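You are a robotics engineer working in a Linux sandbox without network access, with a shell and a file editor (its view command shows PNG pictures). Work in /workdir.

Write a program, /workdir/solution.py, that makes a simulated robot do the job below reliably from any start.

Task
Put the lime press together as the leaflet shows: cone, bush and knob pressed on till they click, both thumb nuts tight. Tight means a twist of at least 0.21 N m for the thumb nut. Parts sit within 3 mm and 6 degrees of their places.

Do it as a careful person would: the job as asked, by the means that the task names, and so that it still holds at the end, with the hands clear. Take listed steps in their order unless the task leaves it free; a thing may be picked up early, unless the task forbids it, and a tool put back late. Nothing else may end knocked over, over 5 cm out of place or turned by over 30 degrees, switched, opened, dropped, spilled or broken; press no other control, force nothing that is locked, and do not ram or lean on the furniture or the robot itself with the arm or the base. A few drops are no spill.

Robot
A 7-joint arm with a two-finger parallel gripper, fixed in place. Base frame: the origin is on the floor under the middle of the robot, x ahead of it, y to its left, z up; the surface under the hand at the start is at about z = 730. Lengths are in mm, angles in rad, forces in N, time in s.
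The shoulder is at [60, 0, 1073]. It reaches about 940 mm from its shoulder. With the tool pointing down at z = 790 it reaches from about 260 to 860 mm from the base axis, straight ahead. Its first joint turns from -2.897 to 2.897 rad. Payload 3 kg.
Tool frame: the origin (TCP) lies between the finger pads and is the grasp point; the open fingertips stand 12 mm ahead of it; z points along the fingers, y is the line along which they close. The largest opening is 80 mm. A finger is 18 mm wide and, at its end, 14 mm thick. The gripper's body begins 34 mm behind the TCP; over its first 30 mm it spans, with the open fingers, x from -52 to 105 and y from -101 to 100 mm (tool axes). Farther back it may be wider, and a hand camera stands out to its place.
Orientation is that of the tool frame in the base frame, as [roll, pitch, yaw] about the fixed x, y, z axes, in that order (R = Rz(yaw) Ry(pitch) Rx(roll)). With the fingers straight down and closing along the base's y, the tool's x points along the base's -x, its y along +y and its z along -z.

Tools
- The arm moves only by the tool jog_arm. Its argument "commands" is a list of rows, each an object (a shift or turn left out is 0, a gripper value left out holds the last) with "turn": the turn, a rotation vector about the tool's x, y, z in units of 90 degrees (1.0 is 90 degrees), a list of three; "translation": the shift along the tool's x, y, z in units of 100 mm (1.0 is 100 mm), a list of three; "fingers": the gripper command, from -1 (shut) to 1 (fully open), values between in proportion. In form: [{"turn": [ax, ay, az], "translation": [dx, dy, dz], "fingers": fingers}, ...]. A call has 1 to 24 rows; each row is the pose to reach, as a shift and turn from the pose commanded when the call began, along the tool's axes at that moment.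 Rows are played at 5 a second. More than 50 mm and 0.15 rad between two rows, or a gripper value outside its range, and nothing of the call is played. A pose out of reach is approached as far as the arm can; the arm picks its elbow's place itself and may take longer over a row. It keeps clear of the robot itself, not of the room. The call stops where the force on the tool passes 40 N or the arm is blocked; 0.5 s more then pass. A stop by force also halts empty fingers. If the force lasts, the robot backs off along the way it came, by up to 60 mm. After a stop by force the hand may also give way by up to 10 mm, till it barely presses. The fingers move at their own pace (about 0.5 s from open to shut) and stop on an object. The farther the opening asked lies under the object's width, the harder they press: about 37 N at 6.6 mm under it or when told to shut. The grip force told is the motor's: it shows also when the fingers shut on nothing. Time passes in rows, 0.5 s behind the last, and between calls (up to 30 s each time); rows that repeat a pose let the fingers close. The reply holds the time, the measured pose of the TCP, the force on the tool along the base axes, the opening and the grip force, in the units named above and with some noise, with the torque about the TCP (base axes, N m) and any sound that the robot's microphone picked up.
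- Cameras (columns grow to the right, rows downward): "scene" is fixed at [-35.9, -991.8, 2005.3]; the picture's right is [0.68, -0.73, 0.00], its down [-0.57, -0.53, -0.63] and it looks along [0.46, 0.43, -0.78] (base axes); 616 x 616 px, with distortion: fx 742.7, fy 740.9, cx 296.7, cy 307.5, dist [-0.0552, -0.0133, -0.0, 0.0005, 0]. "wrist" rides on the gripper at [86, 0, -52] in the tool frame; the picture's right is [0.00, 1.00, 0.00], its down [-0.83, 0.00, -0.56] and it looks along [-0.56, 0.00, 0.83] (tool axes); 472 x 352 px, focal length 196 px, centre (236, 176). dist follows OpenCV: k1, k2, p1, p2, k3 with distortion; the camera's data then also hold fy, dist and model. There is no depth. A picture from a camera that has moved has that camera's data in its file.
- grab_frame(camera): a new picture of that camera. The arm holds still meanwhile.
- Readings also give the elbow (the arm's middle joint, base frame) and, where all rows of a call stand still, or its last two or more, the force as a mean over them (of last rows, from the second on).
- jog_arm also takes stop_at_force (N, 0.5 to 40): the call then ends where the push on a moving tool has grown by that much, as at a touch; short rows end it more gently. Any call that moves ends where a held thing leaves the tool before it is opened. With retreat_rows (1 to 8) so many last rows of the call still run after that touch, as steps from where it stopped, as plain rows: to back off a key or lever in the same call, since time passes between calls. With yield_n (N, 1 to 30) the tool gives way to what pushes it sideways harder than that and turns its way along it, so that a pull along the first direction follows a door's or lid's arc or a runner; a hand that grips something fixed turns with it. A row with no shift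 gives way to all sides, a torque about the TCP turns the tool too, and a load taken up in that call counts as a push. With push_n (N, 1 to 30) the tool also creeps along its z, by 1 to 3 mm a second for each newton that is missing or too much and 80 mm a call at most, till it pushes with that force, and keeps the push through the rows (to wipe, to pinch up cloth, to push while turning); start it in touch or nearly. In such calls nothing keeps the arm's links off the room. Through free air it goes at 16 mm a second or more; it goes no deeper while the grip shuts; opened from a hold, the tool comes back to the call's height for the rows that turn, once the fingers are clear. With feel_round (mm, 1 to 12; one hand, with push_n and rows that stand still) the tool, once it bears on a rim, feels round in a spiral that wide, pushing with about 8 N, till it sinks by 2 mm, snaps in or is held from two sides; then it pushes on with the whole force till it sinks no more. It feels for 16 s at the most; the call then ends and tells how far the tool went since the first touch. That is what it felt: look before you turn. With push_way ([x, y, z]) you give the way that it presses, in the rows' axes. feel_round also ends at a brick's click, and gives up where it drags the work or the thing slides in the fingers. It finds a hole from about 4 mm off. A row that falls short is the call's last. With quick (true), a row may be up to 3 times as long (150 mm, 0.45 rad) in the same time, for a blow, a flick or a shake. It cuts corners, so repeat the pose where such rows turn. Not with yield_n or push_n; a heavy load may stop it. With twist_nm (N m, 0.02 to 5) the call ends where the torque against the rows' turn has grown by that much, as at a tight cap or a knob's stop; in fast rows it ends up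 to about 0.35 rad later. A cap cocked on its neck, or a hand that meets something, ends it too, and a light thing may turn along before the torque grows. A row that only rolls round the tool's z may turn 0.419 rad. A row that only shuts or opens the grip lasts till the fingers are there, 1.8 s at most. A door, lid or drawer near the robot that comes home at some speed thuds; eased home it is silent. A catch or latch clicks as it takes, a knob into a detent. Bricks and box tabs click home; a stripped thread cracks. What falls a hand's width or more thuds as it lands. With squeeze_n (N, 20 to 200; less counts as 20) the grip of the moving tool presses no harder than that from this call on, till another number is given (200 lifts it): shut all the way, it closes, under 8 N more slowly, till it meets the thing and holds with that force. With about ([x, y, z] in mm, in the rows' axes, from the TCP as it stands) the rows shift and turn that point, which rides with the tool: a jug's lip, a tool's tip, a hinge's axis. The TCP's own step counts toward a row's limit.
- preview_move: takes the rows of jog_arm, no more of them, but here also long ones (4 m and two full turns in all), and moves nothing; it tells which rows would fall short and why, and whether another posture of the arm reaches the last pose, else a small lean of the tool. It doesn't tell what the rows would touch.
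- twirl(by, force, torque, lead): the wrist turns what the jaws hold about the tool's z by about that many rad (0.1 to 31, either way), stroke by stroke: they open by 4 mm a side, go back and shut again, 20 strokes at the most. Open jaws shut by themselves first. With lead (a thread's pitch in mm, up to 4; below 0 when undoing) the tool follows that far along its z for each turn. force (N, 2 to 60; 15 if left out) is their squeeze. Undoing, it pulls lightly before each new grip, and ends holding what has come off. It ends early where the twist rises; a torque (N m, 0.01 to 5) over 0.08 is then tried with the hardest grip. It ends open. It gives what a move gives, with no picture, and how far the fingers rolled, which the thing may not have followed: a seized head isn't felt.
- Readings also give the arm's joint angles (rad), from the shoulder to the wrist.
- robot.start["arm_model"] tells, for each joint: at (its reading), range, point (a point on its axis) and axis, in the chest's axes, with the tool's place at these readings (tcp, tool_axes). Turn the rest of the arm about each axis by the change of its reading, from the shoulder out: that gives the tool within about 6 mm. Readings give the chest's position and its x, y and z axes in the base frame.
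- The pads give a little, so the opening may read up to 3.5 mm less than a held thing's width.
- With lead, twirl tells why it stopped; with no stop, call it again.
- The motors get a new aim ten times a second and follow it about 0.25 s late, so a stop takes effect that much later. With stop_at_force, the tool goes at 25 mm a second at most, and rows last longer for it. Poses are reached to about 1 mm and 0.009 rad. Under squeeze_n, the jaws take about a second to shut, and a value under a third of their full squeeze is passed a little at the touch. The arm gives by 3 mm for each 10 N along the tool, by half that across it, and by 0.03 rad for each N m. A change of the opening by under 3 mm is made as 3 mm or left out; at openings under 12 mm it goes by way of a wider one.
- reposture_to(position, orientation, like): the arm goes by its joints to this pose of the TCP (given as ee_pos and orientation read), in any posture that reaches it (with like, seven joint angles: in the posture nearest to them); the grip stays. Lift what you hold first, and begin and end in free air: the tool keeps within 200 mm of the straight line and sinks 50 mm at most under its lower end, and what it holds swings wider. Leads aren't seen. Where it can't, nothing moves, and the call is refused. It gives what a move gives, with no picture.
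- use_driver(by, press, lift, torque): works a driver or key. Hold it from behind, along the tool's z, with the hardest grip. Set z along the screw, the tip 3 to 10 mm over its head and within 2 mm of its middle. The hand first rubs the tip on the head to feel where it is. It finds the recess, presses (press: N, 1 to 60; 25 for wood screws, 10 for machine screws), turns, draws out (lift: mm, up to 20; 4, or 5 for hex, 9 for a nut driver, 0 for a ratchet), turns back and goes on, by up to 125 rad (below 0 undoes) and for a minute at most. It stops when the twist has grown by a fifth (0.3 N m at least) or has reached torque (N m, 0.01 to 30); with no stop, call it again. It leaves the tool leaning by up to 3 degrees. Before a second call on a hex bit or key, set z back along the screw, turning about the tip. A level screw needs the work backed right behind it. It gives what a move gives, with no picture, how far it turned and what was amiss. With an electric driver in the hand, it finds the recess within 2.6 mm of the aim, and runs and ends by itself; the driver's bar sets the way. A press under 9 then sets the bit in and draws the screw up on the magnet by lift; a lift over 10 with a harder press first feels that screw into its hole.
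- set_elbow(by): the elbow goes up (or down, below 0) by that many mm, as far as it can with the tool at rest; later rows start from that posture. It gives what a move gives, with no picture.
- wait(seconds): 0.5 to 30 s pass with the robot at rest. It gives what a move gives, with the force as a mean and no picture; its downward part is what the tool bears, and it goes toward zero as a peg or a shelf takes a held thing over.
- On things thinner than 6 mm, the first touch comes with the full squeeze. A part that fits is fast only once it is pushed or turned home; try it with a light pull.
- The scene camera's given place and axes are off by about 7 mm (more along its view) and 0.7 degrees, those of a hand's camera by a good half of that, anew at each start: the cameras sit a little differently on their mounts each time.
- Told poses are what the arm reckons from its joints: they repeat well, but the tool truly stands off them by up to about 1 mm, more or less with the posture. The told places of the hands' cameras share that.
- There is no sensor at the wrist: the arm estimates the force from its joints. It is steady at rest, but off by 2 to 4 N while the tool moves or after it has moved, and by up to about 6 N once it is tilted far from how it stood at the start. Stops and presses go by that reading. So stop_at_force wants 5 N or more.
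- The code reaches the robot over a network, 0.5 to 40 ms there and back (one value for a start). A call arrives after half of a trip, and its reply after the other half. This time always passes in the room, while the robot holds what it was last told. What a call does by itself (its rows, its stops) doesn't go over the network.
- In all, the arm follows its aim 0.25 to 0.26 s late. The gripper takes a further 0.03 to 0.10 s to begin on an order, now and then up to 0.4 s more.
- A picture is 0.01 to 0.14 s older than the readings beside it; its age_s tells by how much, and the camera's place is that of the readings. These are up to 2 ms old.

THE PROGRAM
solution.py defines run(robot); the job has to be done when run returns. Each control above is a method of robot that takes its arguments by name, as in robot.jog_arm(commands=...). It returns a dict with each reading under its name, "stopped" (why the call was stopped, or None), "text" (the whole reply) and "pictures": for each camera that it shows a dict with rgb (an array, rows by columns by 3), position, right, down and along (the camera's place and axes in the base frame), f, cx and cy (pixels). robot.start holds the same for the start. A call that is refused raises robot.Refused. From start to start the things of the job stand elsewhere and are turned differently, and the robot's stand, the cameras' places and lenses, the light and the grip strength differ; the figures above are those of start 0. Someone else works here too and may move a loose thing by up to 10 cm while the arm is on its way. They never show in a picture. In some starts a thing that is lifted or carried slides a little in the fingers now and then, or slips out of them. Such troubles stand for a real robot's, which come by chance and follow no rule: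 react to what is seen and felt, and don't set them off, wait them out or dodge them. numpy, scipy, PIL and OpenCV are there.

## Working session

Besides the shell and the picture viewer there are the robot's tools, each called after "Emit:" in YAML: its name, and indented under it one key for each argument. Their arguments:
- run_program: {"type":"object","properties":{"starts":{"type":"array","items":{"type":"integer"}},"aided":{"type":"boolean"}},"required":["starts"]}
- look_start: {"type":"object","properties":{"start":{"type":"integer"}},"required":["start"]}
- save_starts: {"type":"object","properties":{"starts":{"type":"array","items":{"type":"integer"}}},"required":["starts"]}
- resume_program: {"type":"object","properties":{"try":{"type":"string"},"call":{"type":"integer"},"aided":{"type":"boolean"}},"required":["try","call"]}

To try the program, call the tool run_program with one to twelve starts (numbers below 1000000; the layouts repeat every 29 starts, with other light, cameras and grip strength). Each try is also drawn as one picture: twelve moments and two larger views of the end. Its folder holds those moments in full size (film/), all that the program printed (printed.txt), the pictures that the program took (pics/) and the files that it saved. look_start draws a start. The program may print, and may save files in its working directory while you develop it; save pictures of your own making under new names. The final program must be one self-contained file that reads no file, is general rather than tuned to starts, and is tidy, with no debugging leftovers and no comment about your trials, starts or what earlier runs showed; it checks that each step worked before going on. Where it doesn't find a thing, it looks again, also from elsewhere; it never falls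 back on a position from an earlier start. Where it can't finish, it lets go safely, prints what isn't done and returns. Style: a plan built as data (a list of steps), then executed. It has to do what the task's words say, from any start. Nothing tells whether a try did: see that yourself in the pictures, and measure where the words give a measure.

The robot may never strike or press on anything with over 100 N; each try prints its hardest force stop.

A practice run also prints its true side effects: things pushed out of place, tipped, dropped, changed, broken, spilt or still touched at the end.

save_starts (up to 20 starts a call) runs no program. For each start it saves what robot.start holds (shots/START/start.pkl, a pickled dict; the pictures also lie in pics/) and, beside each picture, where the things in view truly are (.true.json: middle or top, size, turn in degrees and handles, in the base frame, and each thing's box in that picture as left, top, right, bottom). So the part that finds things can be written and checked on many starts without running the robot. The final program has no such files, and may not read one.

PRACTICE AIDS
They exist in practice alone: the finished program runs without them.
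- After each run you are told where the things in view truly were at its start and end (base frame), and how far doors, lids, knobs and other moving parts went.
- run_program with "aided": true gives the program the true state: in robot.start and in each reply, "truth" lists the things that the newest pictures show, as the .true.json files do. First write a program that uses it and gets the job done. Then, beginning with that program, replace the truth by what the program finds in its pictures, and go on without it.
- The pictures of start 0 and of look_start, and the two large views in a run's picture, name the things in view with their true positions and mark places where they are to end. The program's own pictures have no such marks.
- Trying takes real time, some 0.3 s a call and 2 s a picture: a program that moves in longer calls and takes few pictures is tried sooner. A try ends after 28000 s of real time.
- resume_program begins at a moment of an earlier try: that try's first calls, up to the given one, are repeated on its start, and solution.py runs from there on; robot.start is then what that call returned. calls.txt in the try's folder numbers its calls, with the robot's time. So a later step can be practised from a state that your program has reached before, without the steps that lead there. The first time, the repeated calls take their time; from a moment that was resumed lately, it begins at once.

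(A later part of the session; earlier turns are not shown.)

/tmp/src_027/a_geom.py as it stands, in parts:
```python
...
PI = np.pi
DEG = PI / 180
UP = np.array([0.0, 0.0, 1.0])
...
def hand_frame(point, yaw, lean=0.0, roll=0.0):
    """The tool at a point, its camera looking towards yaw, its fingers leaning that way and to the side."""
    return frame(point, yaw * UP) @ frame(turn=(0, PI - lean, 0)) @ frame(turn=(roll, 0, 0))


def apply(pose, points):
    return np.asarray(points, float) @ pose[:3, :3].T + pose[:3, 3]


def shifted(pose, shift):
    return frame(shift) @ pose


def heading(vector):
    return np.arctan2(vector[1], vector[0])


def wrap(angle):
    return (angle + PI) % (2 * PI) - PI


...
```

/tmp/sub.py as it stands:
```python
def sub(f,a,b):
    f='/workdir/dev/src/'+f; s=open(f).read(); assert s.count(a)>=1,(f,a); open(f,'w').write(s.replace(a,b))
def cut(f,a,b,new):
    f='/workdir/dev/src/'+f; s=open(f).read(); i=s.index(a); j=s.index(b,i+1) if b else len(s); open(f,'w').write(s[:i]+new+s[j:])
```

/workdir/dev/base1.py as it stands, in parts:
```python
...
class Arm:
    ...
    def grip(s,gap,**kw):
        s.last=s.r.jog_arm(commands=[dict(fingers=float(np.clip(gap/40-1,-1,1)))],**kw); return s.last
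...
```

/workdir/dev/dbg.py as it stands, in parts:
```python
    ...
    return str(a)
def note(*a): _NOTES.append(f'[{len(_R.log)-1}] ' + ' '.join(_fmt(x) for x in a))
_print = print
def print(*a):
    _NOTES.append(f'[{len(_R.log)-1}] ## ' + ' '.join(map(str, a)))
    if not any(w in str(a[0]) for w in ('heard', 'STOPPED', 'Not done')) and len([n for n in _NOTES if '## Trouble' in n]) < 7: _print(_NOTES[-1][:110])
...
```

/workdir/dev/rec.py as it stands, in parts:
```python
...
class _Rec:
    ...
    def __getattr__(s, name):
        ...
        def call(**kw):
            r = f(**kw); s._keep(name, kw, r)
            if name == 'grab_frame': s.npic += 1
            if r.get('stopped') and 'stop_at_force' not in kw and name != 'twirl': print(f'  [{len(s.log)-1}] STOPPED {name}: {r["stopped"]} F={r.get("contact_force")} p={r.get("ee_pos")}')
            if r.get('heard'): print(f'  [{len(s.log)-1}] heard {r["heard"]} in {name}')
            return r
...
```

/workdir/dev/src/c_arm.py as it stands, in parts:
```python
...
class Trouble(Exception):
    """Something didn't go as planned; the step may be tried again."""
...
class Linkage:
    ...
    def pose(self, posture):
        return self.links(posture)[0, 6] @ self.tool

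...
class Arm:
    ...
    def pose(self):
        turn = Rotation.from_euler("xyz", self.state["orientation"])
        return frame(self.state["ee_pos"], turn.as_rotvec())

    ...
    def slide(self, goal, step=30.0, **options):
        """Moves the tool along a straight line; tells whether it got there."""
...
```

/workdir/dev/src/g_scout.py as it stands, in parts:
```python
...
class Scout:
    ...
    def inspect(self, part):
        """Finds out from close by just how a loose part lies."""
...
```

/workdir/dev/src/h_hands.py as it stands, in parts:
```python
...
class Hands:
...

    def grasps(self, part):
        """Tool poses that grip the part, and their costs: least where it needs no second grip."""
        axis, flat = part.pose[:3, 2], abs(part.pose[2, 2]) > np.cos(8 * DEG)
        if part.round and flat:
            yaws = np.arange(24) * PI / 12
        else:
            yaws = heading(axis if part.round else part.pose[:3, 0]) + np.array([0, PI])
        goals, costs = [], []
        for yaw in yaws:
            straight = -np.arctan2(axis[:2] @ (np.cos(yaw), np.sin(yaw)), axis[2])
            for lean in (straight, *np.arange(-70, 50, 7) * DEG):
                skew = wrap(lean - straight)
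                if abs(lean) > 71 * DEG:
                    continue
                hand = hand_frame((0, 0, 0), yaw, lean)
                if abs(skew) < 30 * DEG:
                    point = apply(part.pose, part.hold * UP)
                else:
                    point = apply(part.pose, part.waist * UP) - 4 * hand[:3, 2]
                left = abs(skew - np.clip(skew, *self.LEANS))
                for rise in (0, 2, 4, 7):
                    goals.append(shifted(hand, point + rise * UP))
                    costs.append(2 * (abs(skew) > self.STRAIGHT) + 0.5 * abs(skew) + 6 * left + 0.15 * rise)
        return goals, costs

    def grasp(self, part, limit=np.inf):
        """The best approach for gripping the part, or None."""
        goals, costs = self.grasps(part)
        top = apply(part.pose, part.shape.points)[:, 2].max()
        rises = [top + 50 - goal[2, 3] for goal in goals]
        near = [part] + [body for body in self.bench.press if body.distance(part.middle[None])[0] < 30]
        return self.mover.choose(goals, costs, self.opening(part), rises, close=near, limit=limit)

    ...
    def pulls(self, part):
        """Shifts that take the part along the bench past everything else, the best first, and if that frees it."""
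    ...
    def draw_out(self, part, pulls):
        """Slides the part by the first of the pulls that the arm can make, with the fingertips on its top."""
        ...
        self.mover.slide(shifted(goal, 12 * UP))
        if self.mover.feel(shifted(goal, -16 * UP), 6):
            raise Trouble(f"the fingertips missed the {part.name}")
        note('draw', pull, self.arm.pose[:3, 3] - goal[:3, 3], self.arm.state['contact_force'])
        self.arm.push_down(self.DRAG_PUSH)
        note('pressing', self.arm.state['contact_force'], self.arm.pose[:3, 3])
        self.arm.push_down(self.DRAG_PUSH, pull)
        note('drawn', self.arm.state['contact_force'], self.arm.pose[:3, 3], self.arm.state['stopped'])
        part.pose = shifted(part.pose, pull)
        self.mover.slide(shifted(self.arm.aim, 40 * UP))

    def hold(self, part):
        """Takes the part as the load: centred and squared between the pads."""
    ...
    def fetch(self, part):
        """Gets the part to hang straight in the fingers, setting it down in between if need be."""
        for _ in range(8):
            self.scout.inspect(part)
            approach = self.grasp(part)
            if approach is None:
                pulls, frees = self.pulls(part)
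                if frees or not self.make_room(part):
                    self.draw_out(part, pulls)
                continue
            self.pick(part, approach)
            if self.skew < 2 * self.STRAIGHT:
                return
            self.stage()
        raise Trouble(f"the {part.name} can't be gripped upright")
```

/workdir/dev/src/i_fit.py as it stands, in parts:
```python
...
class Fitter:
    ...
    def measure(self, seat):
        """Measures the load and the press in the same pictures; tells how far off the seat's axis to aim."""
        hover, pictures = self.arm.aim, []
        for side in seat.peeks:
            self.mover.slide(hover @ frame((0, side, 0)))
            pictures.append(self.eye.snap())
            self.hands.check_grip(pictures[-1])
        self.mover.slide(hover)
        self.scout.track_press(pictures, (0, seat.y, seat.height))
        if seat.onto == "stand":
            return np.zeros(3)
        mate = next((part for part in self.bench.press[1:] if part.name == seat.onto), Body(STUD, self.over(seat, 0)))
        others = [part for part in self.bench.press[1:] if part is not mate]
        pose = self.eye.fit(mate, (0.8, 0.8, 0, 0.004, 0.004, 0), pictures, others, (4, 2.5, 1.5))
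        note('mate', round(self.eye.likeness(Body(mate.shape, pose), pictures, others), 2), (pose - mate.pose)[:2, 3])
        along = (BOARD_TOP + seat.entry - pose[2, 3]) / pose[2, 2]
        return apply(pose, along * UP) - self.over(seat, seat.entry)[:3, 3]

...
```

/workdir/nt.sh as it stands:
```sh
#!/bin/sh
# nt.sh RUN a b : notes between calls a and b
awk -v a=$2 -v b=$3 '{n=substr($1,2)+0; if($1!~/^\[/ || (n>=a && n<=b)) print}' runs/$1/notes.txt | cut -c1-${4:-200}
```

View /workdir/v/a.png

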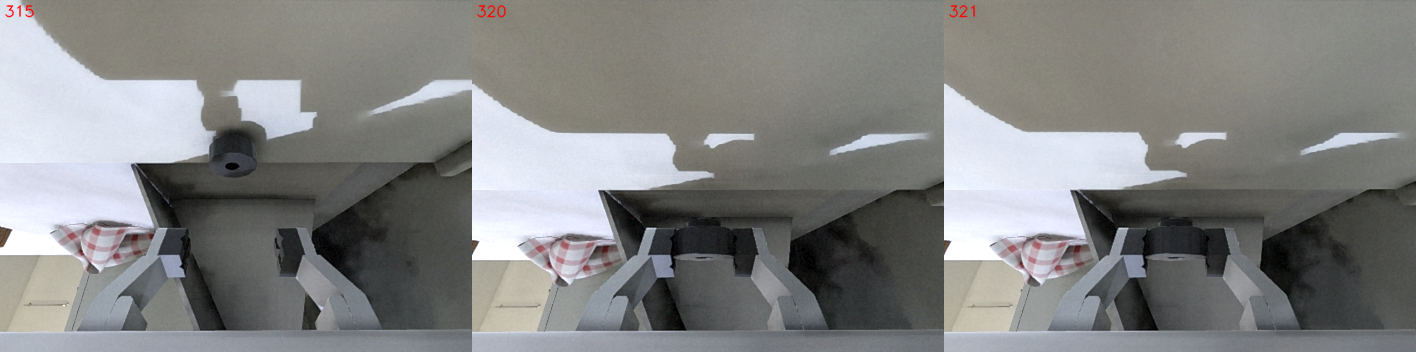

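```bash
cd /workdir && cat > /tmp/e5.py <<'EOF'
exec(open('/workdir/dev/sub.py').read())
cut('h_hands.py','    def grasps(self','    def grasp(self','''    def grasps(self, part):
        """Tool poses that grip the part, and their costs: least where it needs no second grip."""
        axis, flat = part.pose[:3, 2], abs(part.pose[2, 2]) > np.cos(8 * DEG)
        if part.round and flat:
            ways = [(yaw, 0) for yaw in np.arange(24) * PI / 12]
        else:
            square = heading(axis if part.round else part.pose[:3, 0])
            twists = np.array((0, 8, -8, 16, -16) if part.round else (0,)) * DEG
            ways = [(square + turn + twist, twist) for turn, twist in product((0, PI), twists)]
        offsets = list(product((0, 2, 4, 7), (0,) if flat else (0, 4, -4)))
        goals, costs = [], []
        for yaw, twist in ways:
            straight = -np.arctan2(axis[:2] @ (np.cos(yaw), np.sin(yaw)), axis[2])
            for lean in (straight, *np.arange(-70, 50, 7) * DEG):
                skew = wrap(lean - straight)
                if abs(lean) > 71 * DEG:
                    continue
                hand = hand_frame((0, 0, 0), yaw, lean)
                if abs(skew) < 30 * DEG:
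                    point = apply(part.pose, part.hold * UP)
                else:
                    point = apply(part.pose, part.waist * UP) - 4 * hand[:3, 2]
                left = abs(skew - np.clip(skew, *self.LEANS))
                cost = 2 * (abs(skew) > self.STRAIGHT) + 0.5 * abs(skew) + 6 * left + 4 * abs(twist)
                for rise, aside in offsets:
                    goals.append(shifted(hand, point + rise * UP + aside * hand[:3, 0]))
                    costs.append(cost + 0.15 * (rise + abs(aside)))
        return goals, costs

''')
sub('h_hands.py','''        for _ in range(8):
            self.scout.inspect(part)''','''        for turn in range(8):
            self.scout.inspect(part)''')
sub('h_hands.py','self.draw_out(part, pulls)','self.draw_out(part, pulls[turn:] + pulls[:turn])')
sub('h_hands.py','''        part.pose = shifted(part.pose, pull)
        self.mover.slide(shifted(self.arm.aim, 40 * UP))
''','''        part.pose = shifted(part.pose, pull)
        self.mover.failures.append(approach.goal)
        self.mover.slide(shifted(self.arm.aim, 40 * UP))
''')
sub('i_fit.py','''        self.mover.slide(hover)
        self.scout.track''','''        self.mover.slide(hover)
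        if self.hands.skew > 2.5 * self.hands.STRAIGHT:
            raise Trouble(f"the {seat.part} has turned in the fingers")
        self.scout.track''')
sub('../dbg.py',"def note(*a)","def note(*a)")
sub('../rec.py',"'stop_at_force' not in kw and","'stop_at_force' not in kw and 'twist_nm' not in kw and")
EOF
python3 /tmp/e5.py; ./build.sh
```

```text
1715 solution.py
```

Emit:
run_program:
  starts: [3,4,6,8,10,11,12,14,16]
  aided: true

```text
start 3: the program ran to its end; ended at 999 s after 459 calls; force stops 0; side effects: none; picture: runs/031_start3/film.png
truly, at the start (base frame, mm): steel juice cup middle [375.0, 781.0, 772.0], turned -40.0 degrees; pip sieve middle [426.0, 362.0, 754.0], turned -159.0 degrees; plunger middle [342.0, 651.0, 804.0], turned 136.0 degrees; cross bar middle [757.0, 377.0, 748.0], turned 78.0 degrees; ribbed cone middle [312.0, 460.0, 760.0], turned 93.0 degrees; guide bush middle [625.0, 218.0, 752.0], turned -151.0 degrees; thumb nut middle [363.0, 427.0, 750.0], turned 119.0 degrees; thumb nut middle [890.0, 243.0, 750.0], turned -22.0 degrees; push knob middle [750.0, 106.0, 757.0], turned 46.0 degrees; press stand middle [588.0, 447.0, 829.0], turned -45.0 degrees; white board middle [574.0, 433.0, 742.0], turned -45.0 degrees
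truly, at the end (base frame, mm): steel juice cup middle [588.0, 447.0, 786.0], turned -55.0 degrees; pip sieve middle [588.0, 446.0, 820.0], turned 140.0 degrees; plunger middle [589.0, 447.0, 884.0], turned 106.0 degrees; cross bar middle [589.0, 447.0, 898.0], turned 135.0 degrees; guide bush middle [589.0, 447.0, 905.0], turned 133.0 degrees; thumb nut middle [636.0, 398.0, 912.0], turned 45.0 degrees; thumb nut middle [540.0, 494.0, 912.0], turned -138.0 degrees; push knob middle [589.0, 447.0, 952.0], turned 76.0 degrees
[41] ## Trouble: the fingers missed the cup
[459] ## The lime press is put together.

start 4: the program ran to its end; ended at 1062 s after 484 calls; force stops 0; side effects: none; picture: runs/031_start4/film.png
truly, at the start (base frame, mm): steel juice cup middle [509.0, 570.0, 772.0], turned -79.0 degrees; plunger middle [388.0, 752.0, 804.0], turned 135.0 degrees; cross bar middle [755.0, 314.0, 748.0], turned 158.0 degrees; ribbed cone middle [411.0, 344.0, 760.0], turned -55.0 degrees; guide bush middle [713.0, 120.0, 752.0], turned 8.0 degrees; thumb nut middle [703.0, 239.0, 750.0], turned 45.0 degrees; thumb nut middle [847.0, 224.0, 750.0], turned 133.0 degrees; push knob middle [583.0, 213.0, 757.0], turned -99.0 degrees
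truly, at the end (base frame, mm): steel juice cup middle [584.0, 449.0, 786.0], turned -63.0 degrees; pip sieve middle [583.0, 449.0, 820.0], turned -120.0 degrees; plunger middle [583.0, 448.0, 884.0], turned 90.0 degrees; cross bar middle [583.0, 448.0, 898.0], turned 136.0 degrees; guide bush middle [583.0, 448.0, 905.0], turned -29.0 degrees; thumb nut middle [632.0, 400.0, 912.0], turned 66.0 degrees; thumb nut middle [535.0, 495.0, 912.0], turned 124.0 degrees; push knob middle [583.0, 448.0, 952.0], turned -83.0 degrees
[76] ## Trouble: the sieve slipped out of the fingers
[201] ## Trouble: the cross bar isn't where it was
[272] ## Trouble: the bush slipped out of the fingers
[484] ## The lime press is put together.

start 6: the program ran to its end; ended at 863 s after 371 calls; force stops 0; side effects: none; picture: runs/031_start6/film.png
truly, at the start (base frame, mm): steel juice cup middle [802.0, -98.0, 772.0], turned 66.0 degrees; pip sieve middle [523.0, 193.0, 754.0], turned 116.0 degrees; plunger middle [754.0, 177.0, 804.0], turned 135.0 degrees; cross bar middle [706.0, -379.0, 748.0], turned -93.0 degrees; ribbed cone middle [523.0, -38.0, 760.0], turned -112.0 degrees; guide bush middle [597.0, -239.0, 752.0], turned 98.0 degrees; thumb nut middle [527.0, -320.0, 750.0], turned 17.0 degrees; thumb nut middle [690.0, -257.0, 750.0], turned 147.0 degrees; push knob middle [502.0, -210.0, 757.0], turned -155.0 degrees
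truly, at the end (base frame, mm): steel juice cup middle [683.0, -50.0, 786.0], turned 113.0 degrees; pip sieve middle [683.0, -50.0, 820.0], turned 71.0 degrees; plunger middle [682.0, -50.0, 884.0], turned 120.0 degrees; cross bar middle [682.0, -51.0, 898.0], turned -90.0 degrees; guide bush middle [682.0, -51.0, 905.0], turned 68.0 degrees; thumb nut middle [682.0, 18.0, 912.0], turned 46.0 degrees; thumb nut middle [682.0, -118.0, 912.0], turned 78.0 degrees; push knob middle [682.0, -50.0, 952.0], turned -139.0 degrees
[41] ## Trouble: the fingers missed the cup
[371] ## The lime press is put together.

start 8: the program ran to its end; ended at 924 s after 405 calls; force stops 0; side effects: none; picture: runs/031_start8/film.png
truly, at the start (base frame, mm): steel juice cup middle [657.0, 520.0, 772.0], turned 40.0 degrees; pip sieve middle [366.0, 556.0, 754.0], turned -176.0 degrees; cross bar middle [849.0, 243.0, 748.0], turned 126.0 degrees; ribbed cone middle [253.0, 567.0, 760.0], turned 123.0 degrees; guide bush middle [502.0, 397.0, 752.0], turned 99.0 degrees; thumb nut middle [742.0, 225.0, 750.0], turned -116.0 degrees; thumb nut middle [694.0, 383.0, 750.0], turned -23.0 degrees; push knob middle [526.0, 305.0, 757.0], turned 7.0 degrees
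truly, at the end (base frame, mm): steel juice cup middle [589.0, 447.0, 786.0], turned 100.0 degrees; pip sieve middle [589.0, 446.0, 820.0], turned 155.0 degrees; plunger middle [590.0, 447.0, 884.0], turned 1.0 degrees; cross bar middle [590.0, 447.0, 898.0], turned 135.0 degrees; guide bush middle [590.0, 447.0, 905.0], turned 24.0 degrees; thumb nut middle [541.0, 495.0, 912.0], turned -109.0 degrees; thumb nut middle [637.0, 398.0, 912.0], turned 8.0 degrees; push knob middle [590.0, 447.0, 952.0], turned 7.0 degrees
[312] ## Trouble: the thumb nut isn't where it was
[405] ## The lime press is put together.

start 10: the program ran to its end; ended at 931 s after 376 calls; force stops 0; side effects: none; picture: runs/031_start10/film.png
truly, at the start (base frame, mm): steel juice cup middle [754.0, 109.0, 772.0], turned -54.0 degrees; pip sieve middle [486.0, 139.0, 754.0], turned 25.0 degrees; plunger middle [667.0, 307.0, 804.0], turned -50.0 degrees; cross bar middle [675.0, -365.0, 748.0], turned -176.0 degrees; ribbed cone middle [552.0, 0.0, 760.0], turned -58.0 degrees; guide bush middle [617.0, -459.0, 752.0], turned -153.0 degrees; thumb nut middle [545.0, -112.0, 750.0], turned -63.0 degrees; thumb nut middle [646.0, -304.0, 750.0], turned 134.0 degrees; push knob middle [581.0, -218.0, 757.0], turned -27.0 degrees; press stand middle [682.0, -50.0, 829.0], turned -90.0 degrees; white board middle [662.0, -50.0, 742.0], turned -90.0 degrees
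truly, at the end (base frame, mm): steel juice cup middle [681.0, -49.0, 786.0], turned -115.0 degrees; pip sieve middle [680.0, -49.0, 820.0], turned 55.0 degrees; plunger middle [680.0, -50.0, 884.0], turned -79.0 degrees; cross bar middle [680.0, -50.0, 898.0], turned -91.0 degrees; guide bush middle [680.0, -50.0, 905.0], turned 116.0 degrees; thumb nut middle [680.0, -118.0, 912.0], turned -88.0 degrees; thumb nut middle [682.0, 18.0, 912.0], turned 135.0 degrees; push knob middle [680.0, -50.0, 952.0], turned -14.0 degrees
[376] ## The lime press is put together.

start 11: the program ran to its end; ended at 948 s after 412 calls; force stops 0; side effects: none; picture: runs/031_start11/film.png
truly, at the start (base frame, mm): steel juice cup middle [790.0, 152.0, 772.0], turned -18.0 degrees; pip sieve middle [562.0, 312.0, 754.0], turned -61.0 degrees; plunger middle [761.0, 304.0, 804.0], turned 95.0 degrees; cross bar middle [685.0, -341.0, 748.0], turned 64.0 degrees; ribbed cone middle [511.0, 59.0, 760.0], turned -178.0 degrees; guide bush middle [540.0, -298.0, 752.0], turned -115.0 degrees; thumb nut middle [576.0, 16.0, 750.0], turned -3.0 degrees; thumb nut middle [816.0, -329.0, 750.0], turned 75.0 degrees; push knob middle [528.0, -365.0, 757.0], turned -75.0 degrees
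truly, at the end (base frame, mm): steel juice cup middle [682.0, -50.0, 786.0], turned -78.0 degrees; pip sieve middle [682.0, -49.0, 820.0], turned -75.0 degrees; plunger middle [682.0, -50.0, 884.0], turned 64.0 degrees; cross bar middle [682.0, -50.0, 898.0], turned 90.0 degrees; guide bush middle [682.0, -50.0, 905.0], turned -145.0 degrees; thumb nut middle [681.0, -118.0, 912.0], turned -72.0 degrees; thumb nut middle [681.0, 18.0, 912.0], turned -9.0 degrees; push knob middle [682.0, -50.0, 952.0], turned -46.0 degrees
[61] ## Trouble: the sieve isn't where it was
[412] ## The lime press is put together.

start 12: the program ran to its end; ended at 935 s after 409 calls; force stops 0; side effects: none; picture: runs/031_start12/film.png
truly, at the start (base frame, mm): steel juice cup middle [683.0, 98.0, 772.0], turned 93.0 degrees; pip sieve middle [504.0, 101.0, 754.0], turned 97.0 degrees; plunger middle [714.0, 285.0, 804.0], turned -2.0 degrees; cross bar middle [685.0, -446.0, 748.0], turned 154.0 degrees; ribbed cone middle [576.0, 227.0, 760.0], turned -54.0 degrees; guide bush middle [531.0, -171.0, 752.0], turned -171.0 degrees; thumb nut middle [538.0, -234.0, 750.0], turned 6.0 degrees; thumb nut middle [803.0, -233.0, 750.0], turned 179.0 degrees; push knob middle [504.0, -408.0, 757.0], turned -104.0 degrees; press stand middle [682.0, -100.0, 829.0], turned -90.0 degrees; white board middle [662.0, -100.0, 742.0], turned -90.0 degrees
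truly, at the end (base frame, mm): steel juice cup middle [681.0, -102.0, 786.0], turned 109.0 degrees; pip sieve middle [682.0, -102.0, 820.0], turned 68.0 degrees; plunger middle [681.0, -102.0, 884.0], turned -46.0 degrees; cross bar middle [681.0, -101.0, 898.0], turned 91.0 degrees; guide bush middle [681.0, -101.0, 905.0], turned -170.0 degrees; thumb nut middle [680.0, -33.0, 912.0], turned 10.0 degrees; thumb nut middle [682.0, -169.0, 912.0], turned 168.0 degrees; push knob middle [681.0, -102.0, 952.0], turned -73.0 degrees
[409] ## The lime press is put together.

start 14: the program ran to its end; ended at 983 s after 397 calls; force stops 0; side effects: none; picture: runs/031_start14/film.png
truly, at the start (base frame, mm): steel juice cup middle [471.0, 593.0, 772.0], turned 30.0 degrees; pip sieve middle [366.0, 447.0, 754.0], turned -128.0 degrees; plunger middle [501.0, 679.0, 804.0], turned 25.0 degrees; cross bar middle [795.0, 264.0, 748.0], turned 178.0 degrees; ribbed cone middle [269.0, 590.0, 760.0], turned -91.0 degrees; guide bush middle [728.0, 117.0, 752.0], turned 101.0 degrees; thumb nut middle [565.0, 336.0, 750.0], turned -24.0 degrees; thumb nut middle [679.0, 440.0, 750.0], turned 113.0 degrees; push knob middle [595.0, 191.0, 757.0], turned -13.0 degrees; press stand middle [553.0, 482.0, 829.0], turned -45.0 degrees; white board middle [539.0, 468.0, 742.0], turned -45.0 degrees
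truly, at the end (base frame, mm): steel juice cup middle [554.0, 482.0, 786.0], turned 45.0 degrees; pip sieve middle [554.0, 482.0, 820.0], turned -158.0 degrees; plunger middle [553.0, 483.0, 884.0], turned 24.0 degrees; cross bar middle [553.0, 483.0, 898.0], turned 135.0 degrees; guide bush middle [553.0, 483.0, 905.0], turned -153.0 degrees; thumb nut middle [504.0, 530.0, 912.0], turned -43.0 degrees; thumb nut middle [601.0, 434.0, 912.0], turned 87.0 degrees; push knob middle [553.0, 483.0, 952.0], turned 17.0 degrees
[397] ## The lime press is put together.

start 16: the program ran to its end; ended at 1004 s after 415 calls; force stops 0; side effects: none; picture: runs/031_start16/film.png
truly, at the start (base frame, mm): steel juice cup middle [514.0, 660.0, 772.0], turned 32.0 degrees; plunger middle [329.0, 790.0, 804.0], turned 150.0 degrees; cross bar middle [743.0, 415.0, 748.0], turned -44.0 degrees; ribbed cone middle [385.0, 454.0, 760.0], turned -52.0 degrees; guide bush middle [698.0, 122.0, 752.0], turned -88.0 degrees; thumb nut middle [628.0, 156.0, 750.0], turned -29.0 degrees; thumb nut middle [698.0, 347.0, 750.0], turned 140.0 degrees; push knob middle [716.0, 185.0, 757.0], turned -137.0 degrees
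truly, at the end (base frame, mm): steel juice cup middle [552.0, 483.0, 786.0], turned -13.0 degrees; pip sieve middle [552.0, 483.0, 820.0], turned 61.0 degrees; plunger middle [552.0, 484.0, 884.0], turned 135.0 degrees; cross bar middle [552.0, 483.0, 898.0], turned -45.0 degrees; guide bush middle [552.0, 483.0, 905.0], turned -73.0 degrees; thumb nut middle [504.0, 530.0, 912.0], turned -31.0 degrees; thumb nut middle [600.0, 434.0, 912.0], turned 152.0 degrees; push knob middle [552.0, 484.0, 952.0], turned -107.0 degrees
[260] ## Trouble: the thumb nut isn't where it was
[415] ## The lime press is put together.
```

```bash
cd /workdir && cp solution.py dev/sol_031.py && ./dg.py 031 150 | grep -v -E "\] (stage|draw|stock)" | cut -c1-150 | awk '!/\] grip/ || !/ 0\.[0-9]+\] \[.* -?0\.[0-9]+ ?\]$/' | head -130
```

```text
== 031_start10 cpu 112 pics 99 calls 377
   [116] sits cone [0.53 0.68] [-1.05 0.23 0. ] [-1.19 -0.04 1.78] [680.3 -49.9 843.3] t5 (true [681.0, -50.0, 841.0] t0)
   [128] sits cone [0.52 0.66] [-0.94 0.19 0. ] [-1.36 0.28 2.5 ] [680. -49.7 843. ] t6 (true [681.0, -50.0, 840.0] t0)
   [232] sits bush [0.36 0.47] [-0.67 -0.51 0. ] [-1.03 2.6 4.84] [680.5 -47.6 910.3] t1 (true [681.0, -51.0, 906.0] t0)
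   [308] insert [0.34 0.13] short by 5.2 [0.5, -1.7, 1.0]
   [309] pushed 1.1 [-2.1, -0.1, 4.3]
== 031_start11 cpu 155 pics 112 calls 413
   [61] hover 0.02 [3.62 2.29 0. ] cost 0.08 lean 0
   [61] ## Trouble: the sieve isn't where it was
   [184] insert [0. 0.] short by 15.5 [-0.8, -0.1, -0.9]
   [298] hover 0.3 [-0.06 0.38 0. ] cost 1.87 lean 28
   [308] inspect thumb nut 0.05 [ 685.5 -263.6 776.9] t59 (true [803.0, -324.0, 750.0] t0)
   [313] inspect thumb nut 0.38 [ 801.7 -323.8 749. ] t0 (true [803.0, -324.0, 750.0] t0)
   [317] hover 0.34 [ 1.4 -0.36 0. ] cost 2.84 lean 14
   [322] grip [0.14 0.28 0.29 0.02 0.08] [ 4.07 0. 16.08 13.98] [ 3.83 0.03 14.99 13.44]
   [323] grip [0.38 0.3 0.32 0.32 0.08] [ 3.83 0.03 14.99 13.44] [ 4.07 0.04 14.93 13.44]
   [348] insert [ 0.09 -0.43] short by 3.9 [-2.7, -0.6, -1.4]
   [349] pushed -0.1 [-5.9, -2.3, 9.5]
== 031_start12 cpu 182 pics 110 calls 410
   [259] inspect thumb nut 0.01 [ 709.1 -248.6 763.7] t21 (true [789.0, -241.0, 750.0] t0)
   [259] find thumb nut 0.24 [ 788.6 -238.7 747.3] t0 (true [789.0, -241.0, 750.0] t0)
   [313] track [0.82 0.83] [-0.71 -1.54] 1.0 rough [-0.8 -1.4] [ 681.11 -101.29]
   [374] insert [ 0.94 -0.97] short by 6.8 [-2.3, -0.1, 2.9]
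   [375] pushed 6.7 [-4.2, 1.9, 7.3]
   [379] insert [ 1.06 -1.07] short by 7.1 [-3.2, 0.5, 0.6]
   [380] pushed 6.7 [-6.5, 2.3, 8.7]
   [384] insert [ 2.54 -1.25] short by 8.3 [-0.4, 0.5, 0.1]
   [385] pushed 8.3 [-1.7, 1.0, 6.9]
== 031_start14 cpu 119 pics 104 calls 398
   [107] grip [0.53 0.56 0.61 0.61 0.61 0.44 0.01] [ 0.13 -0.05 16.95 0.29] [ 1.18 0.12 16.14 1.21]
   [221] insert [0.99 0.18] short by 8.2 [0.7, 0.9, 1.2]
   [222] pushed 0.4 [-2.3, 0.0, 7.9]
== 031_start16 cpu 133 pics 113 calls 416
   [260] hover 0.0 [ 0.05 -0.05 0. ] cost 0.22 lean 0
   [260] ## Trouble: the thumb nut isn't where it was
   [283] grip [0.23 0.13 0.16 0.08 0.06] [ 5.22 -0. 14.09 20.91] [ 4.65 0.05 14.31 20.91]
   [284] grip [0.25 0.16 0.13 0.08 0.06] [ 4.65 0.05 14.31 20.91] [ 4.63 -0.01 14.32 20.91]
   [350] insert [-0.24 0.27] short by 3.5 [0.3, -1.1, -2.3]
   [351] pushed 1.0 [-0.4, -6.9, 8.0]
== 031_start3 cpu 138 pics 121 calls 460
   [37] hover 0.24 [ 0.6 -0.03 0. ] cost 2.79 lean 28
   [41] ## Trouble: the fingers missed the cup
   [56] inspect cup 0.3 [372.5 757.2 770.9] t180 (true [393.0, 698.0, 772.0] t0)
   [60] inspect cup 0.26 [377.2 748.5 773. ] t180 (true [393.0, 698.0, 772.0] t0)
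   [104] grip [0.48 0.45 0.52 0.52] [-0.09 0. 21.9 -0.23] [-0.05 -0.25 20.91 -1.14]
   [199] grip [0.29 0.34 0.38 0.09] [ 7.83 -0. 15.09 27.85] [ 7.41 0.14 15.55 27.66]
   [403] insert [1.99 0.26] short by 6.5 [-0.3, -1.4, 1.5]
   [404] pushed 6.4 [-2.5, -2.5, 7.7]
   [408] insert [1.83 0.22] short by 6.4 [-0.7, -1.5, -0.6]
   [409] pushed 6.3 [-1.5, -0.9, 7.5]
   [413] insert [2.32 0.59] short by 6.4 [-0.4, -1.4, 1.2]
   [414] pushed 6.4 [-1.9, -1.2, 7.4]
   [418] insert [0.76 0.26] short by 6.3 [1.4, -0.8, -0.4]
   [419] pushed 6.2 [0.0, -1.5, 7.2]
   [423] insert [ 1.83 -0.59] short by 6.3 [0.2, -2.1, -0.2]
   [424] pushed 6.2 [-1.4, -2.7, 7.0]
   [428] insert [1.63 1.52] short by 6.3 [0.2, -0.9, 0.4]
   [429] pushed 6.2 [-0.1, -0.4, 7.6]
   [433] insert [ 2.74 -0.83] short by 6.6 [0.2, -1.7, 0.6]
   [434] pushed 6.5 [-1.2, -2.2, 7.9]
   [438] insert [0. 1.65] short by 4.7 [-1.6, -0.3, 1.6]
   [439] pushed -2.6 [-5.5, -0.7, 7.0]
== 031_start4 cpu 146 pics 135 calls 485
   [76] ## [76] STOPPED jog_arm: stopped in row 2: the held thing left the tool; the commanded pose is now the measured one F=[1.5, 1.1, 0.4] p=[587.3
   [76] ## Trouble: the sieve slipped out of the fingers
   [86] find sieve 0.56 [583.8 445.1 825.9] t138 (true [588.0, 448.0, 820.0] t0)
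   [102] mate 0.33 [-0.72 -0.02]
   [201] hover 0.02 [0.77 1.61 0. ] cost 0.26 lean 0
   [201] ## Trouble: the cross bar isn't where it was
   [242] grip [0.46 0.53 0.6 0.6 ] [ 0.35 0. 13.19 0. ] [ 1.19 0.03 13.67 -0.15]
   [272] ## [272] STOPPED reposture_to: the held thing left the tool; the commanded pose is now the measured one F=[-1.6, 4.6, 1.5] p=[701.8, 203.1, 8
   [272] ## Trouble: the bush slipped out of the fingers
   [419] insert [0.75 0.43] short by 5.2 [1.6, -0.5, 1.4]
   [420] pushed 0.6 [0.6, -0.9, 1.3]
   [445] track [0.67 0.67] [-2.87 3.01] 1.5 rough [-3.2 3.63] [583.35 447.16]
   [458] grip [0.6 0.59 0.6 0.6 0. 0. ] [ 0.19 0. 21.3 -0.17] [-0.53 -0.03 21.51 0.91]
== 031_start6 cpu 122 pics 102 calls 372
   [41] ## Trouble: the fingers missed the cup
   [56] inspect cup 0.25 [773.8 -97.4 771.7] t0 (true [780.0, -195.0, 772.0] t0)
== 031_start8 cpu 134 pics 108 calls 406
   [156] review thumb nut 0.33
   [250] hover 0.39 [ 0.27 -0.9 0. ] cost 2.64 lean 21
   [255] grip [0.38 0.45 0.5 0.49 0.03] [ 6.21 0. 15.29 21.2 ] [ 5.91 0.31 14.64 20.78]
   [312] hover 0.05 [-1.4 -6.13 0. ] cost 0.07 lean 0
   [312] ## Trouble: the thumb nut isn't where it was
```

```bash
cd /workdir && ./nt.sh 031_start3 385 460 | cut -c1-170; ./nt.sh 031_start12 360 410 | cut -c1-170;  python3 rec.py runs/031_start3 1 3 395:402
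```

```text
[385] sits thumb nut [0.58 0.59] [-0.04 -0.11  0.  ] [ 0.08 -0.01 -0.52] [540.8 493.9 912. ] t2 (true [540.0, 494.0, 912.0] t0)
[389] inspect knob 0.62 [749.6 105.4 755.7] t0 (true [750.0, 106.0, 757.0] t0)
[392] hover 0.62 [ 0.03 -0.1   0.  ] cost 0.08 lean 0
[395] gap 36.8
[400] line up 135 drop 0 cost 0.47
[401] mate 0.67 [0.8  0.72]
[403] insert [1.99 0.26] short by 6.5 [-0.3, -1.4, 1.5]
[404] pushed 6.4 [-2.5, -2.5, 7.7]
[406] mate 0.7 [0.89 0.67]
[408] insert [1.83 0.22] short by 6.4 [-0.7, -1.5, -0.6]
[409] pushed 6.3 [-1.5, -0.9, 7.5]
[411] mate 0.65 [0.39 0.79]
[413] insert [2.32 0.59] short by 6.4 [-0.4, -1.4, 1.2]
[414] pushed 6.4 [-1.9, -1.2, 7.4]
[416] mate 0.63 [0.77 0.72]
[418] insert [0.76 0.26] short by 6.3 [1.4, -0.8, -0.4]
[419] pushed 6.2 [0.0, -1.5, 7.2]
[421] mate 0.65 [0.65 0.68]
[423] insert [ 1.83 -0.59] short by 6.3 [0.2, -2.1, -0.2]
[424] pushed 6.2 [-1.4, -2.7, 7.0]
[426] mate 0.63 [0.51 0.88]
[428] insert [1.63 1.52] short by 6.3 [0.2, -0.9, 0.4]
[429] pushed 6.2 [-0.1, -0.4, 7.6]
[431] mate 0.68 [0.53 0.65]
[433] insert [ 2.74 -0.83] short by 6.6 [0.2, -1.7, 0.6]
[434] pushed 6.5 [-1.2, -2.2, 7.9]
[436] mate 0.67 [0.27 0.89]
[438] insert [0.   1.65] short by 4.7 [-1.6, -0.3, 1.6]
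[439] pushed -2.6 [-5.5, -0.7, 7.0]
[445] sits knob [0.66 0.75] [-0.55 -0.07  0.  ] [-0.43  0.17 -1.17] [588.6 446.  952.8] t2 (true [588.0, 447.0, 954.0] t0)
[447] hover 0.83 [-0.62 -0.06  0.  ] cost 0.42 lean 0
[453] ##   [453] heard snap in jog_arm
[453] pressed 979.9 [-1.2, -1.9, 19.2] True
[458] sits knob [0.66 0.75] [0.47 0.5  0.  ] [ 0.53  0.64 -1.06] [589.5 446.3 951.4] t1 (true [589.0, 447.0, 952.0] t0)
[458] after True
[459] ## The lime press is put together.
cpu 138 pics 121 calls 460
[360] inspect knob 0.82 [ 504.3 -407.9  757.4] t0 (true [504.0, -408.0, 757.0] t0)
[363] hover 0.84 [0.01 0.34 0.  ] cost 0.07 lean 0
[366] gap 36.7
[371] line up 165 drop 0 cost 0.47
[372] mate 0.68 [ 2.03 -1.03]
[374] insert [ 0.94 -0.97] short by 6.8 [-2.3, -0.1, 2.9]
[375] pushed 6.7 [-4.2, 1.9, 7.3]
[377] mate 0.69 [ 1.87 -1.13]
[379] insert [ 1.06 -1.07] short by 7.1 [-3.2, 0.5, 0.6]
[380] pushed 6.7 [-6.5, 2.3, 8.7]
[382] mate 0.67 [ 2.08 -1.02]
[384] insert [ 2.54 -1.25] short by 8.3 [-0.4, 0.5, 0.1]
[385] pushed 8.3 [-1.7, 1.0, 6.9]
[387] mate 0.68 [ 2.06 -0.96]
[389] insert [ 0.48 -0.85] short by -0.3 [-0.4, -0.3, 2.1]
[395] sits knob [0.83 0.83] [ 0.26 -0.59  0.  ] [ 0.27 -0.72  0.29] [ 682.1 -101.7  954.3] t1 (true [682.0, -102.0, 954.0] t0)
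[397] hover 0.9 [-0.47 -0.22  0.  ] cost 0.42 lean 0
[403] ##   [403] heard snap in jog_arm
[403] pressed 980.4 [-4.0, 0.8, 18.8] True
[408] sits knob [0.84 0.85] [ 0.12 -0.42  0.  ] [ 0.1  -0.46  0.21] [ 681.7 -101.5  952.7] t1 (true [681.0, -102.0, 952.0] t0)
[408] after True
[409] ## The lime press is put together.
cpu 182 pics 110 calls 410
```

View /workdir/v/a.png

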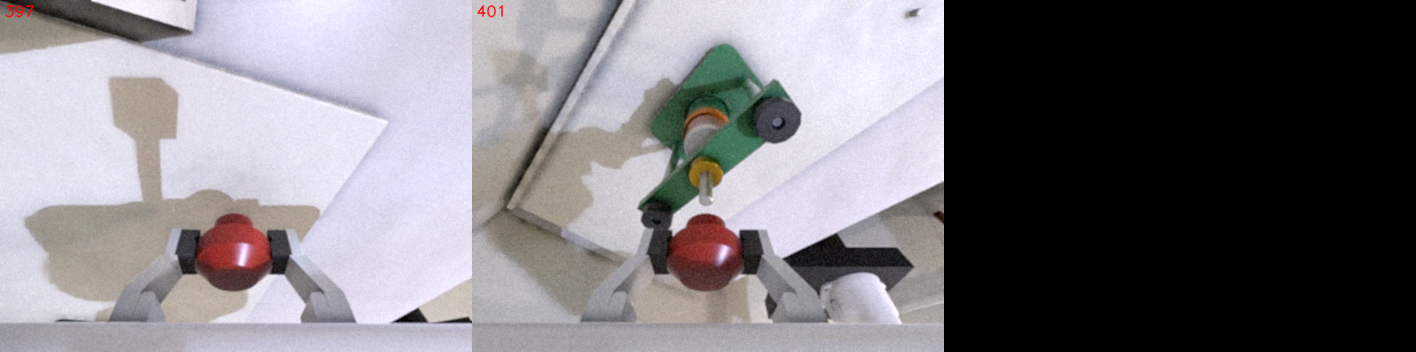

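```bash
cd /workdir && cat > /tmp/t34.py <<'EOF'
import glob,re,numpy as np,collections
S=collections.defaultdict(list); Z=collections.defaultdict(list); H=collections.defaultdict(list); SI=collections.defaultdict(list)
for d in sorted(glob.glob('/workdir/runs/03[0-9]_*')):
    try: N=open(d+'/notes.txt').read().split('\n')
    except: continue
    last=None
    for k,l in enumerate(N):
        t=l.split('] ',1)[-1]
        m=re.match(r'(inspect|find) (.*?) (\d\.\d+) \[(.*?)\] t(\d+) \(true \[(.*?)\] t(\S+)\)',t)
        if m:
            a=np.array(m[4].split(),float); b=np.array(m[6].split(','),float); ok=np.linalg.norm(a-b)<10
            S[m[1],m[2],ok].append(float(m[3])); last=m[2]
            if ok and m[1]=='inspect' and m[7]=='0': Z[m[2]].append(a[2]-b[2])
        m=re.match(r'sits (.*?) \[(.*?)\]',t)
        if m: SI[m[1]].append(float(m[2].split()[0])); last='seated '+m[1]
        m=re.match(r'hover (\S+)',t)
        if m: H[last].append(float(m[1]))
for k in sorted(S): v=np.sort(S[k]); print(k,len(v),v[:5] if k[2] else v[::-1][:8],np.median(v))
for k in Z: print('z',k,np.mean(Z[k]).round(2),np.std(Z[k]).round(2))
for k in H: print('hover',k,np.sort(H[k])[:7])
for k in SI: print('sits',k,np.sort(SI[k])[:7])
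EOF
python3 /tmp/t34.py; ./nt.sh 031_start3 28 66 | cut -c1-160; python3 rec.py runs/031_start3 0.8 4 28:62
```

```text
('find', 'bush', np.True_) 18 [0.58 0.59 0.64 0.68 0.71] 0.78
('find', 'cone', np.True_) 15 [0.75 0.77 0.77 0.8  0.8 ] 0.81
('find', 'cross bar', np.True_) 16 [0.62 0.66 0.69 0.7  0.71] 0.755
('find', 'cup', np.True_) 18 [0.55 0.56 0.66 0.66 0.66] 0.745
('find', 'knob', np.True_) 15 [0.69 0.7  0.71 0.73 0.74] 0.75
('find', 'plunger', np.True_) 14 [0.58 0.65 0.68 0.69 0.69] 0.7
('find', 'sieve', np.True_) 15 [0.48 0.5  0.51 0.51 0.56] 0.58
('find', 'thumb nut', np.True_) 39 [0.24 0.5  0.57 0.57 0.57] 0.67
('inspect', 'bush', np.True_) 23 [0.58 0.65 0.69 0.72 0.74] 0.9
('inspect', 'cone', np.True_) 15 [0.74 0.76 0.77 0.78 0.79] 0.82
('inspect', 'cross bar', np.True_) 25 [0.52 0.57 0.68 0.72 0.73] 0.8
('inspect', 'cup', np.False_) 4 [0.3  0.26 0.25 0.24] 0.255
('inspect', 'cup', np.True_) 19 [0.58 0.66 0.7  0.75 0.75] 0.82
('inspect', 'knob', np.True_) 16 [0.62 0.62 0.65 0.71 0.73] 0.775
('inspect', 'plunger', np.True_) 19 [0.64 0.68 0.69 0.71 0.75] 0.78
('inspect', 'sieve', np.True_) 17 [0.7  0.71 0.72 0.73 0.75] 0.8
('inspect', 'thumb nut', np.False_) 3 [0.12 0.05 0.01] 0.05
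('inspect', 'thumb nut', np.True_) 54 [0.12 0.14 0.38 0.42 0.43] 0.74
z cup -0.91 0.56
z sieve -0.39 0.51
z cone 0.08 0.46
z plunger 0.12 0.62
z cross bar -0.06 0.51
z thumb nut 0.32 0.54
z knob 0.04 0.55
z bush 0.48 0.44
hover cup [0.14 0.24 0.66 0.66 0.66 0.7  0.7 ]
hover sieve [0.02 0.72 0.76 0.79 0.8  0.8  0.81]
hover cone [0.74 0.76 0.79 0.8  0.81 0.82 0.83]
hover seated cone [0.43 0.46 0.47 0.49 0.5  0.52 0.54]
hover plunger [0.62 0.69 0.7  0.71 0.72 0.73 0.73]
hover cross bar [0.02 0.53 0.53 0.58 0.58 0.65 0.66]
hover bush [0.73 0.75 0.78 0.79 0.8  0.83 0.83]
hover seated bush [0.42 0.42 0.48 0.48 0.49 0.49 0.53]
hover thumb nut [0.   0.05 0.27 0.3  0.34 0.39 0.43]
hover seated thumb nut [0.62 0.65 0.65 0.72 0.73 0.73 0.75]
hover knob [0.62 0.71 0.72 0.73 0.75 0.75 0.77]
hover seated knob [0.78 0.8  0.8  0.8  0.82 0.83 0.83]
sits cup [0.57 0.58 0.64 0.65 0.66 0.67 0.67]
sits sieve [0.57 0.58 0.7  0.73 0.8  0.81 0.82]
sits cone [0.5  0.52 0.53 0.53 0.53 0.54 0.55]
sits plunger [0.68 0.68 0.68 0.71 0.71 0.73 0.74]
sits cross bar [0.5  0.53 0.56 0.59 0.61 0.62 0.62]
sits bush [0.36 0.41 0.42 0.44 0.46 0.47 0.51]
sits thumb nut [0.46 0.49 0.52 0.53 0.53 0.56 0.57]
sits knob [0.66 0.66 0.67 0.67 0.68 0.69 0.7 ]
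[32] inspect cup 0.58 [376.1 782.6 769.9] t0 (true [375.0, 781.0, 772.0] t0)
[37] hover 0.24 [ 0.6  -0.03  0.  ] cost 2.79 lean 28
[40] gap 0.0
[41] ## Trouble: the fingers missed the cup
[52] stock 0.67 0.67 [0.09 0.06]
[56] inspect cup 0.3 [372.5 757.2 770.9] t180 (true [393.0, 698.0, 772.0] t0)
[60] inspect cup 0.26 [377.2 748.5 773. ] t180 (true [393.0, 698.0, 772.0] t0)
[60] find cup 0.74 [393.9 697.7 770.3] t0 (true [393.0, 698.0, 772.0] t0)
[65] inspect cup 0.66 [394.  697.4 770.7] t0 (true [393.0, 698.0, 772.0] t0)
cpu 138 pics 121 calls 460
```

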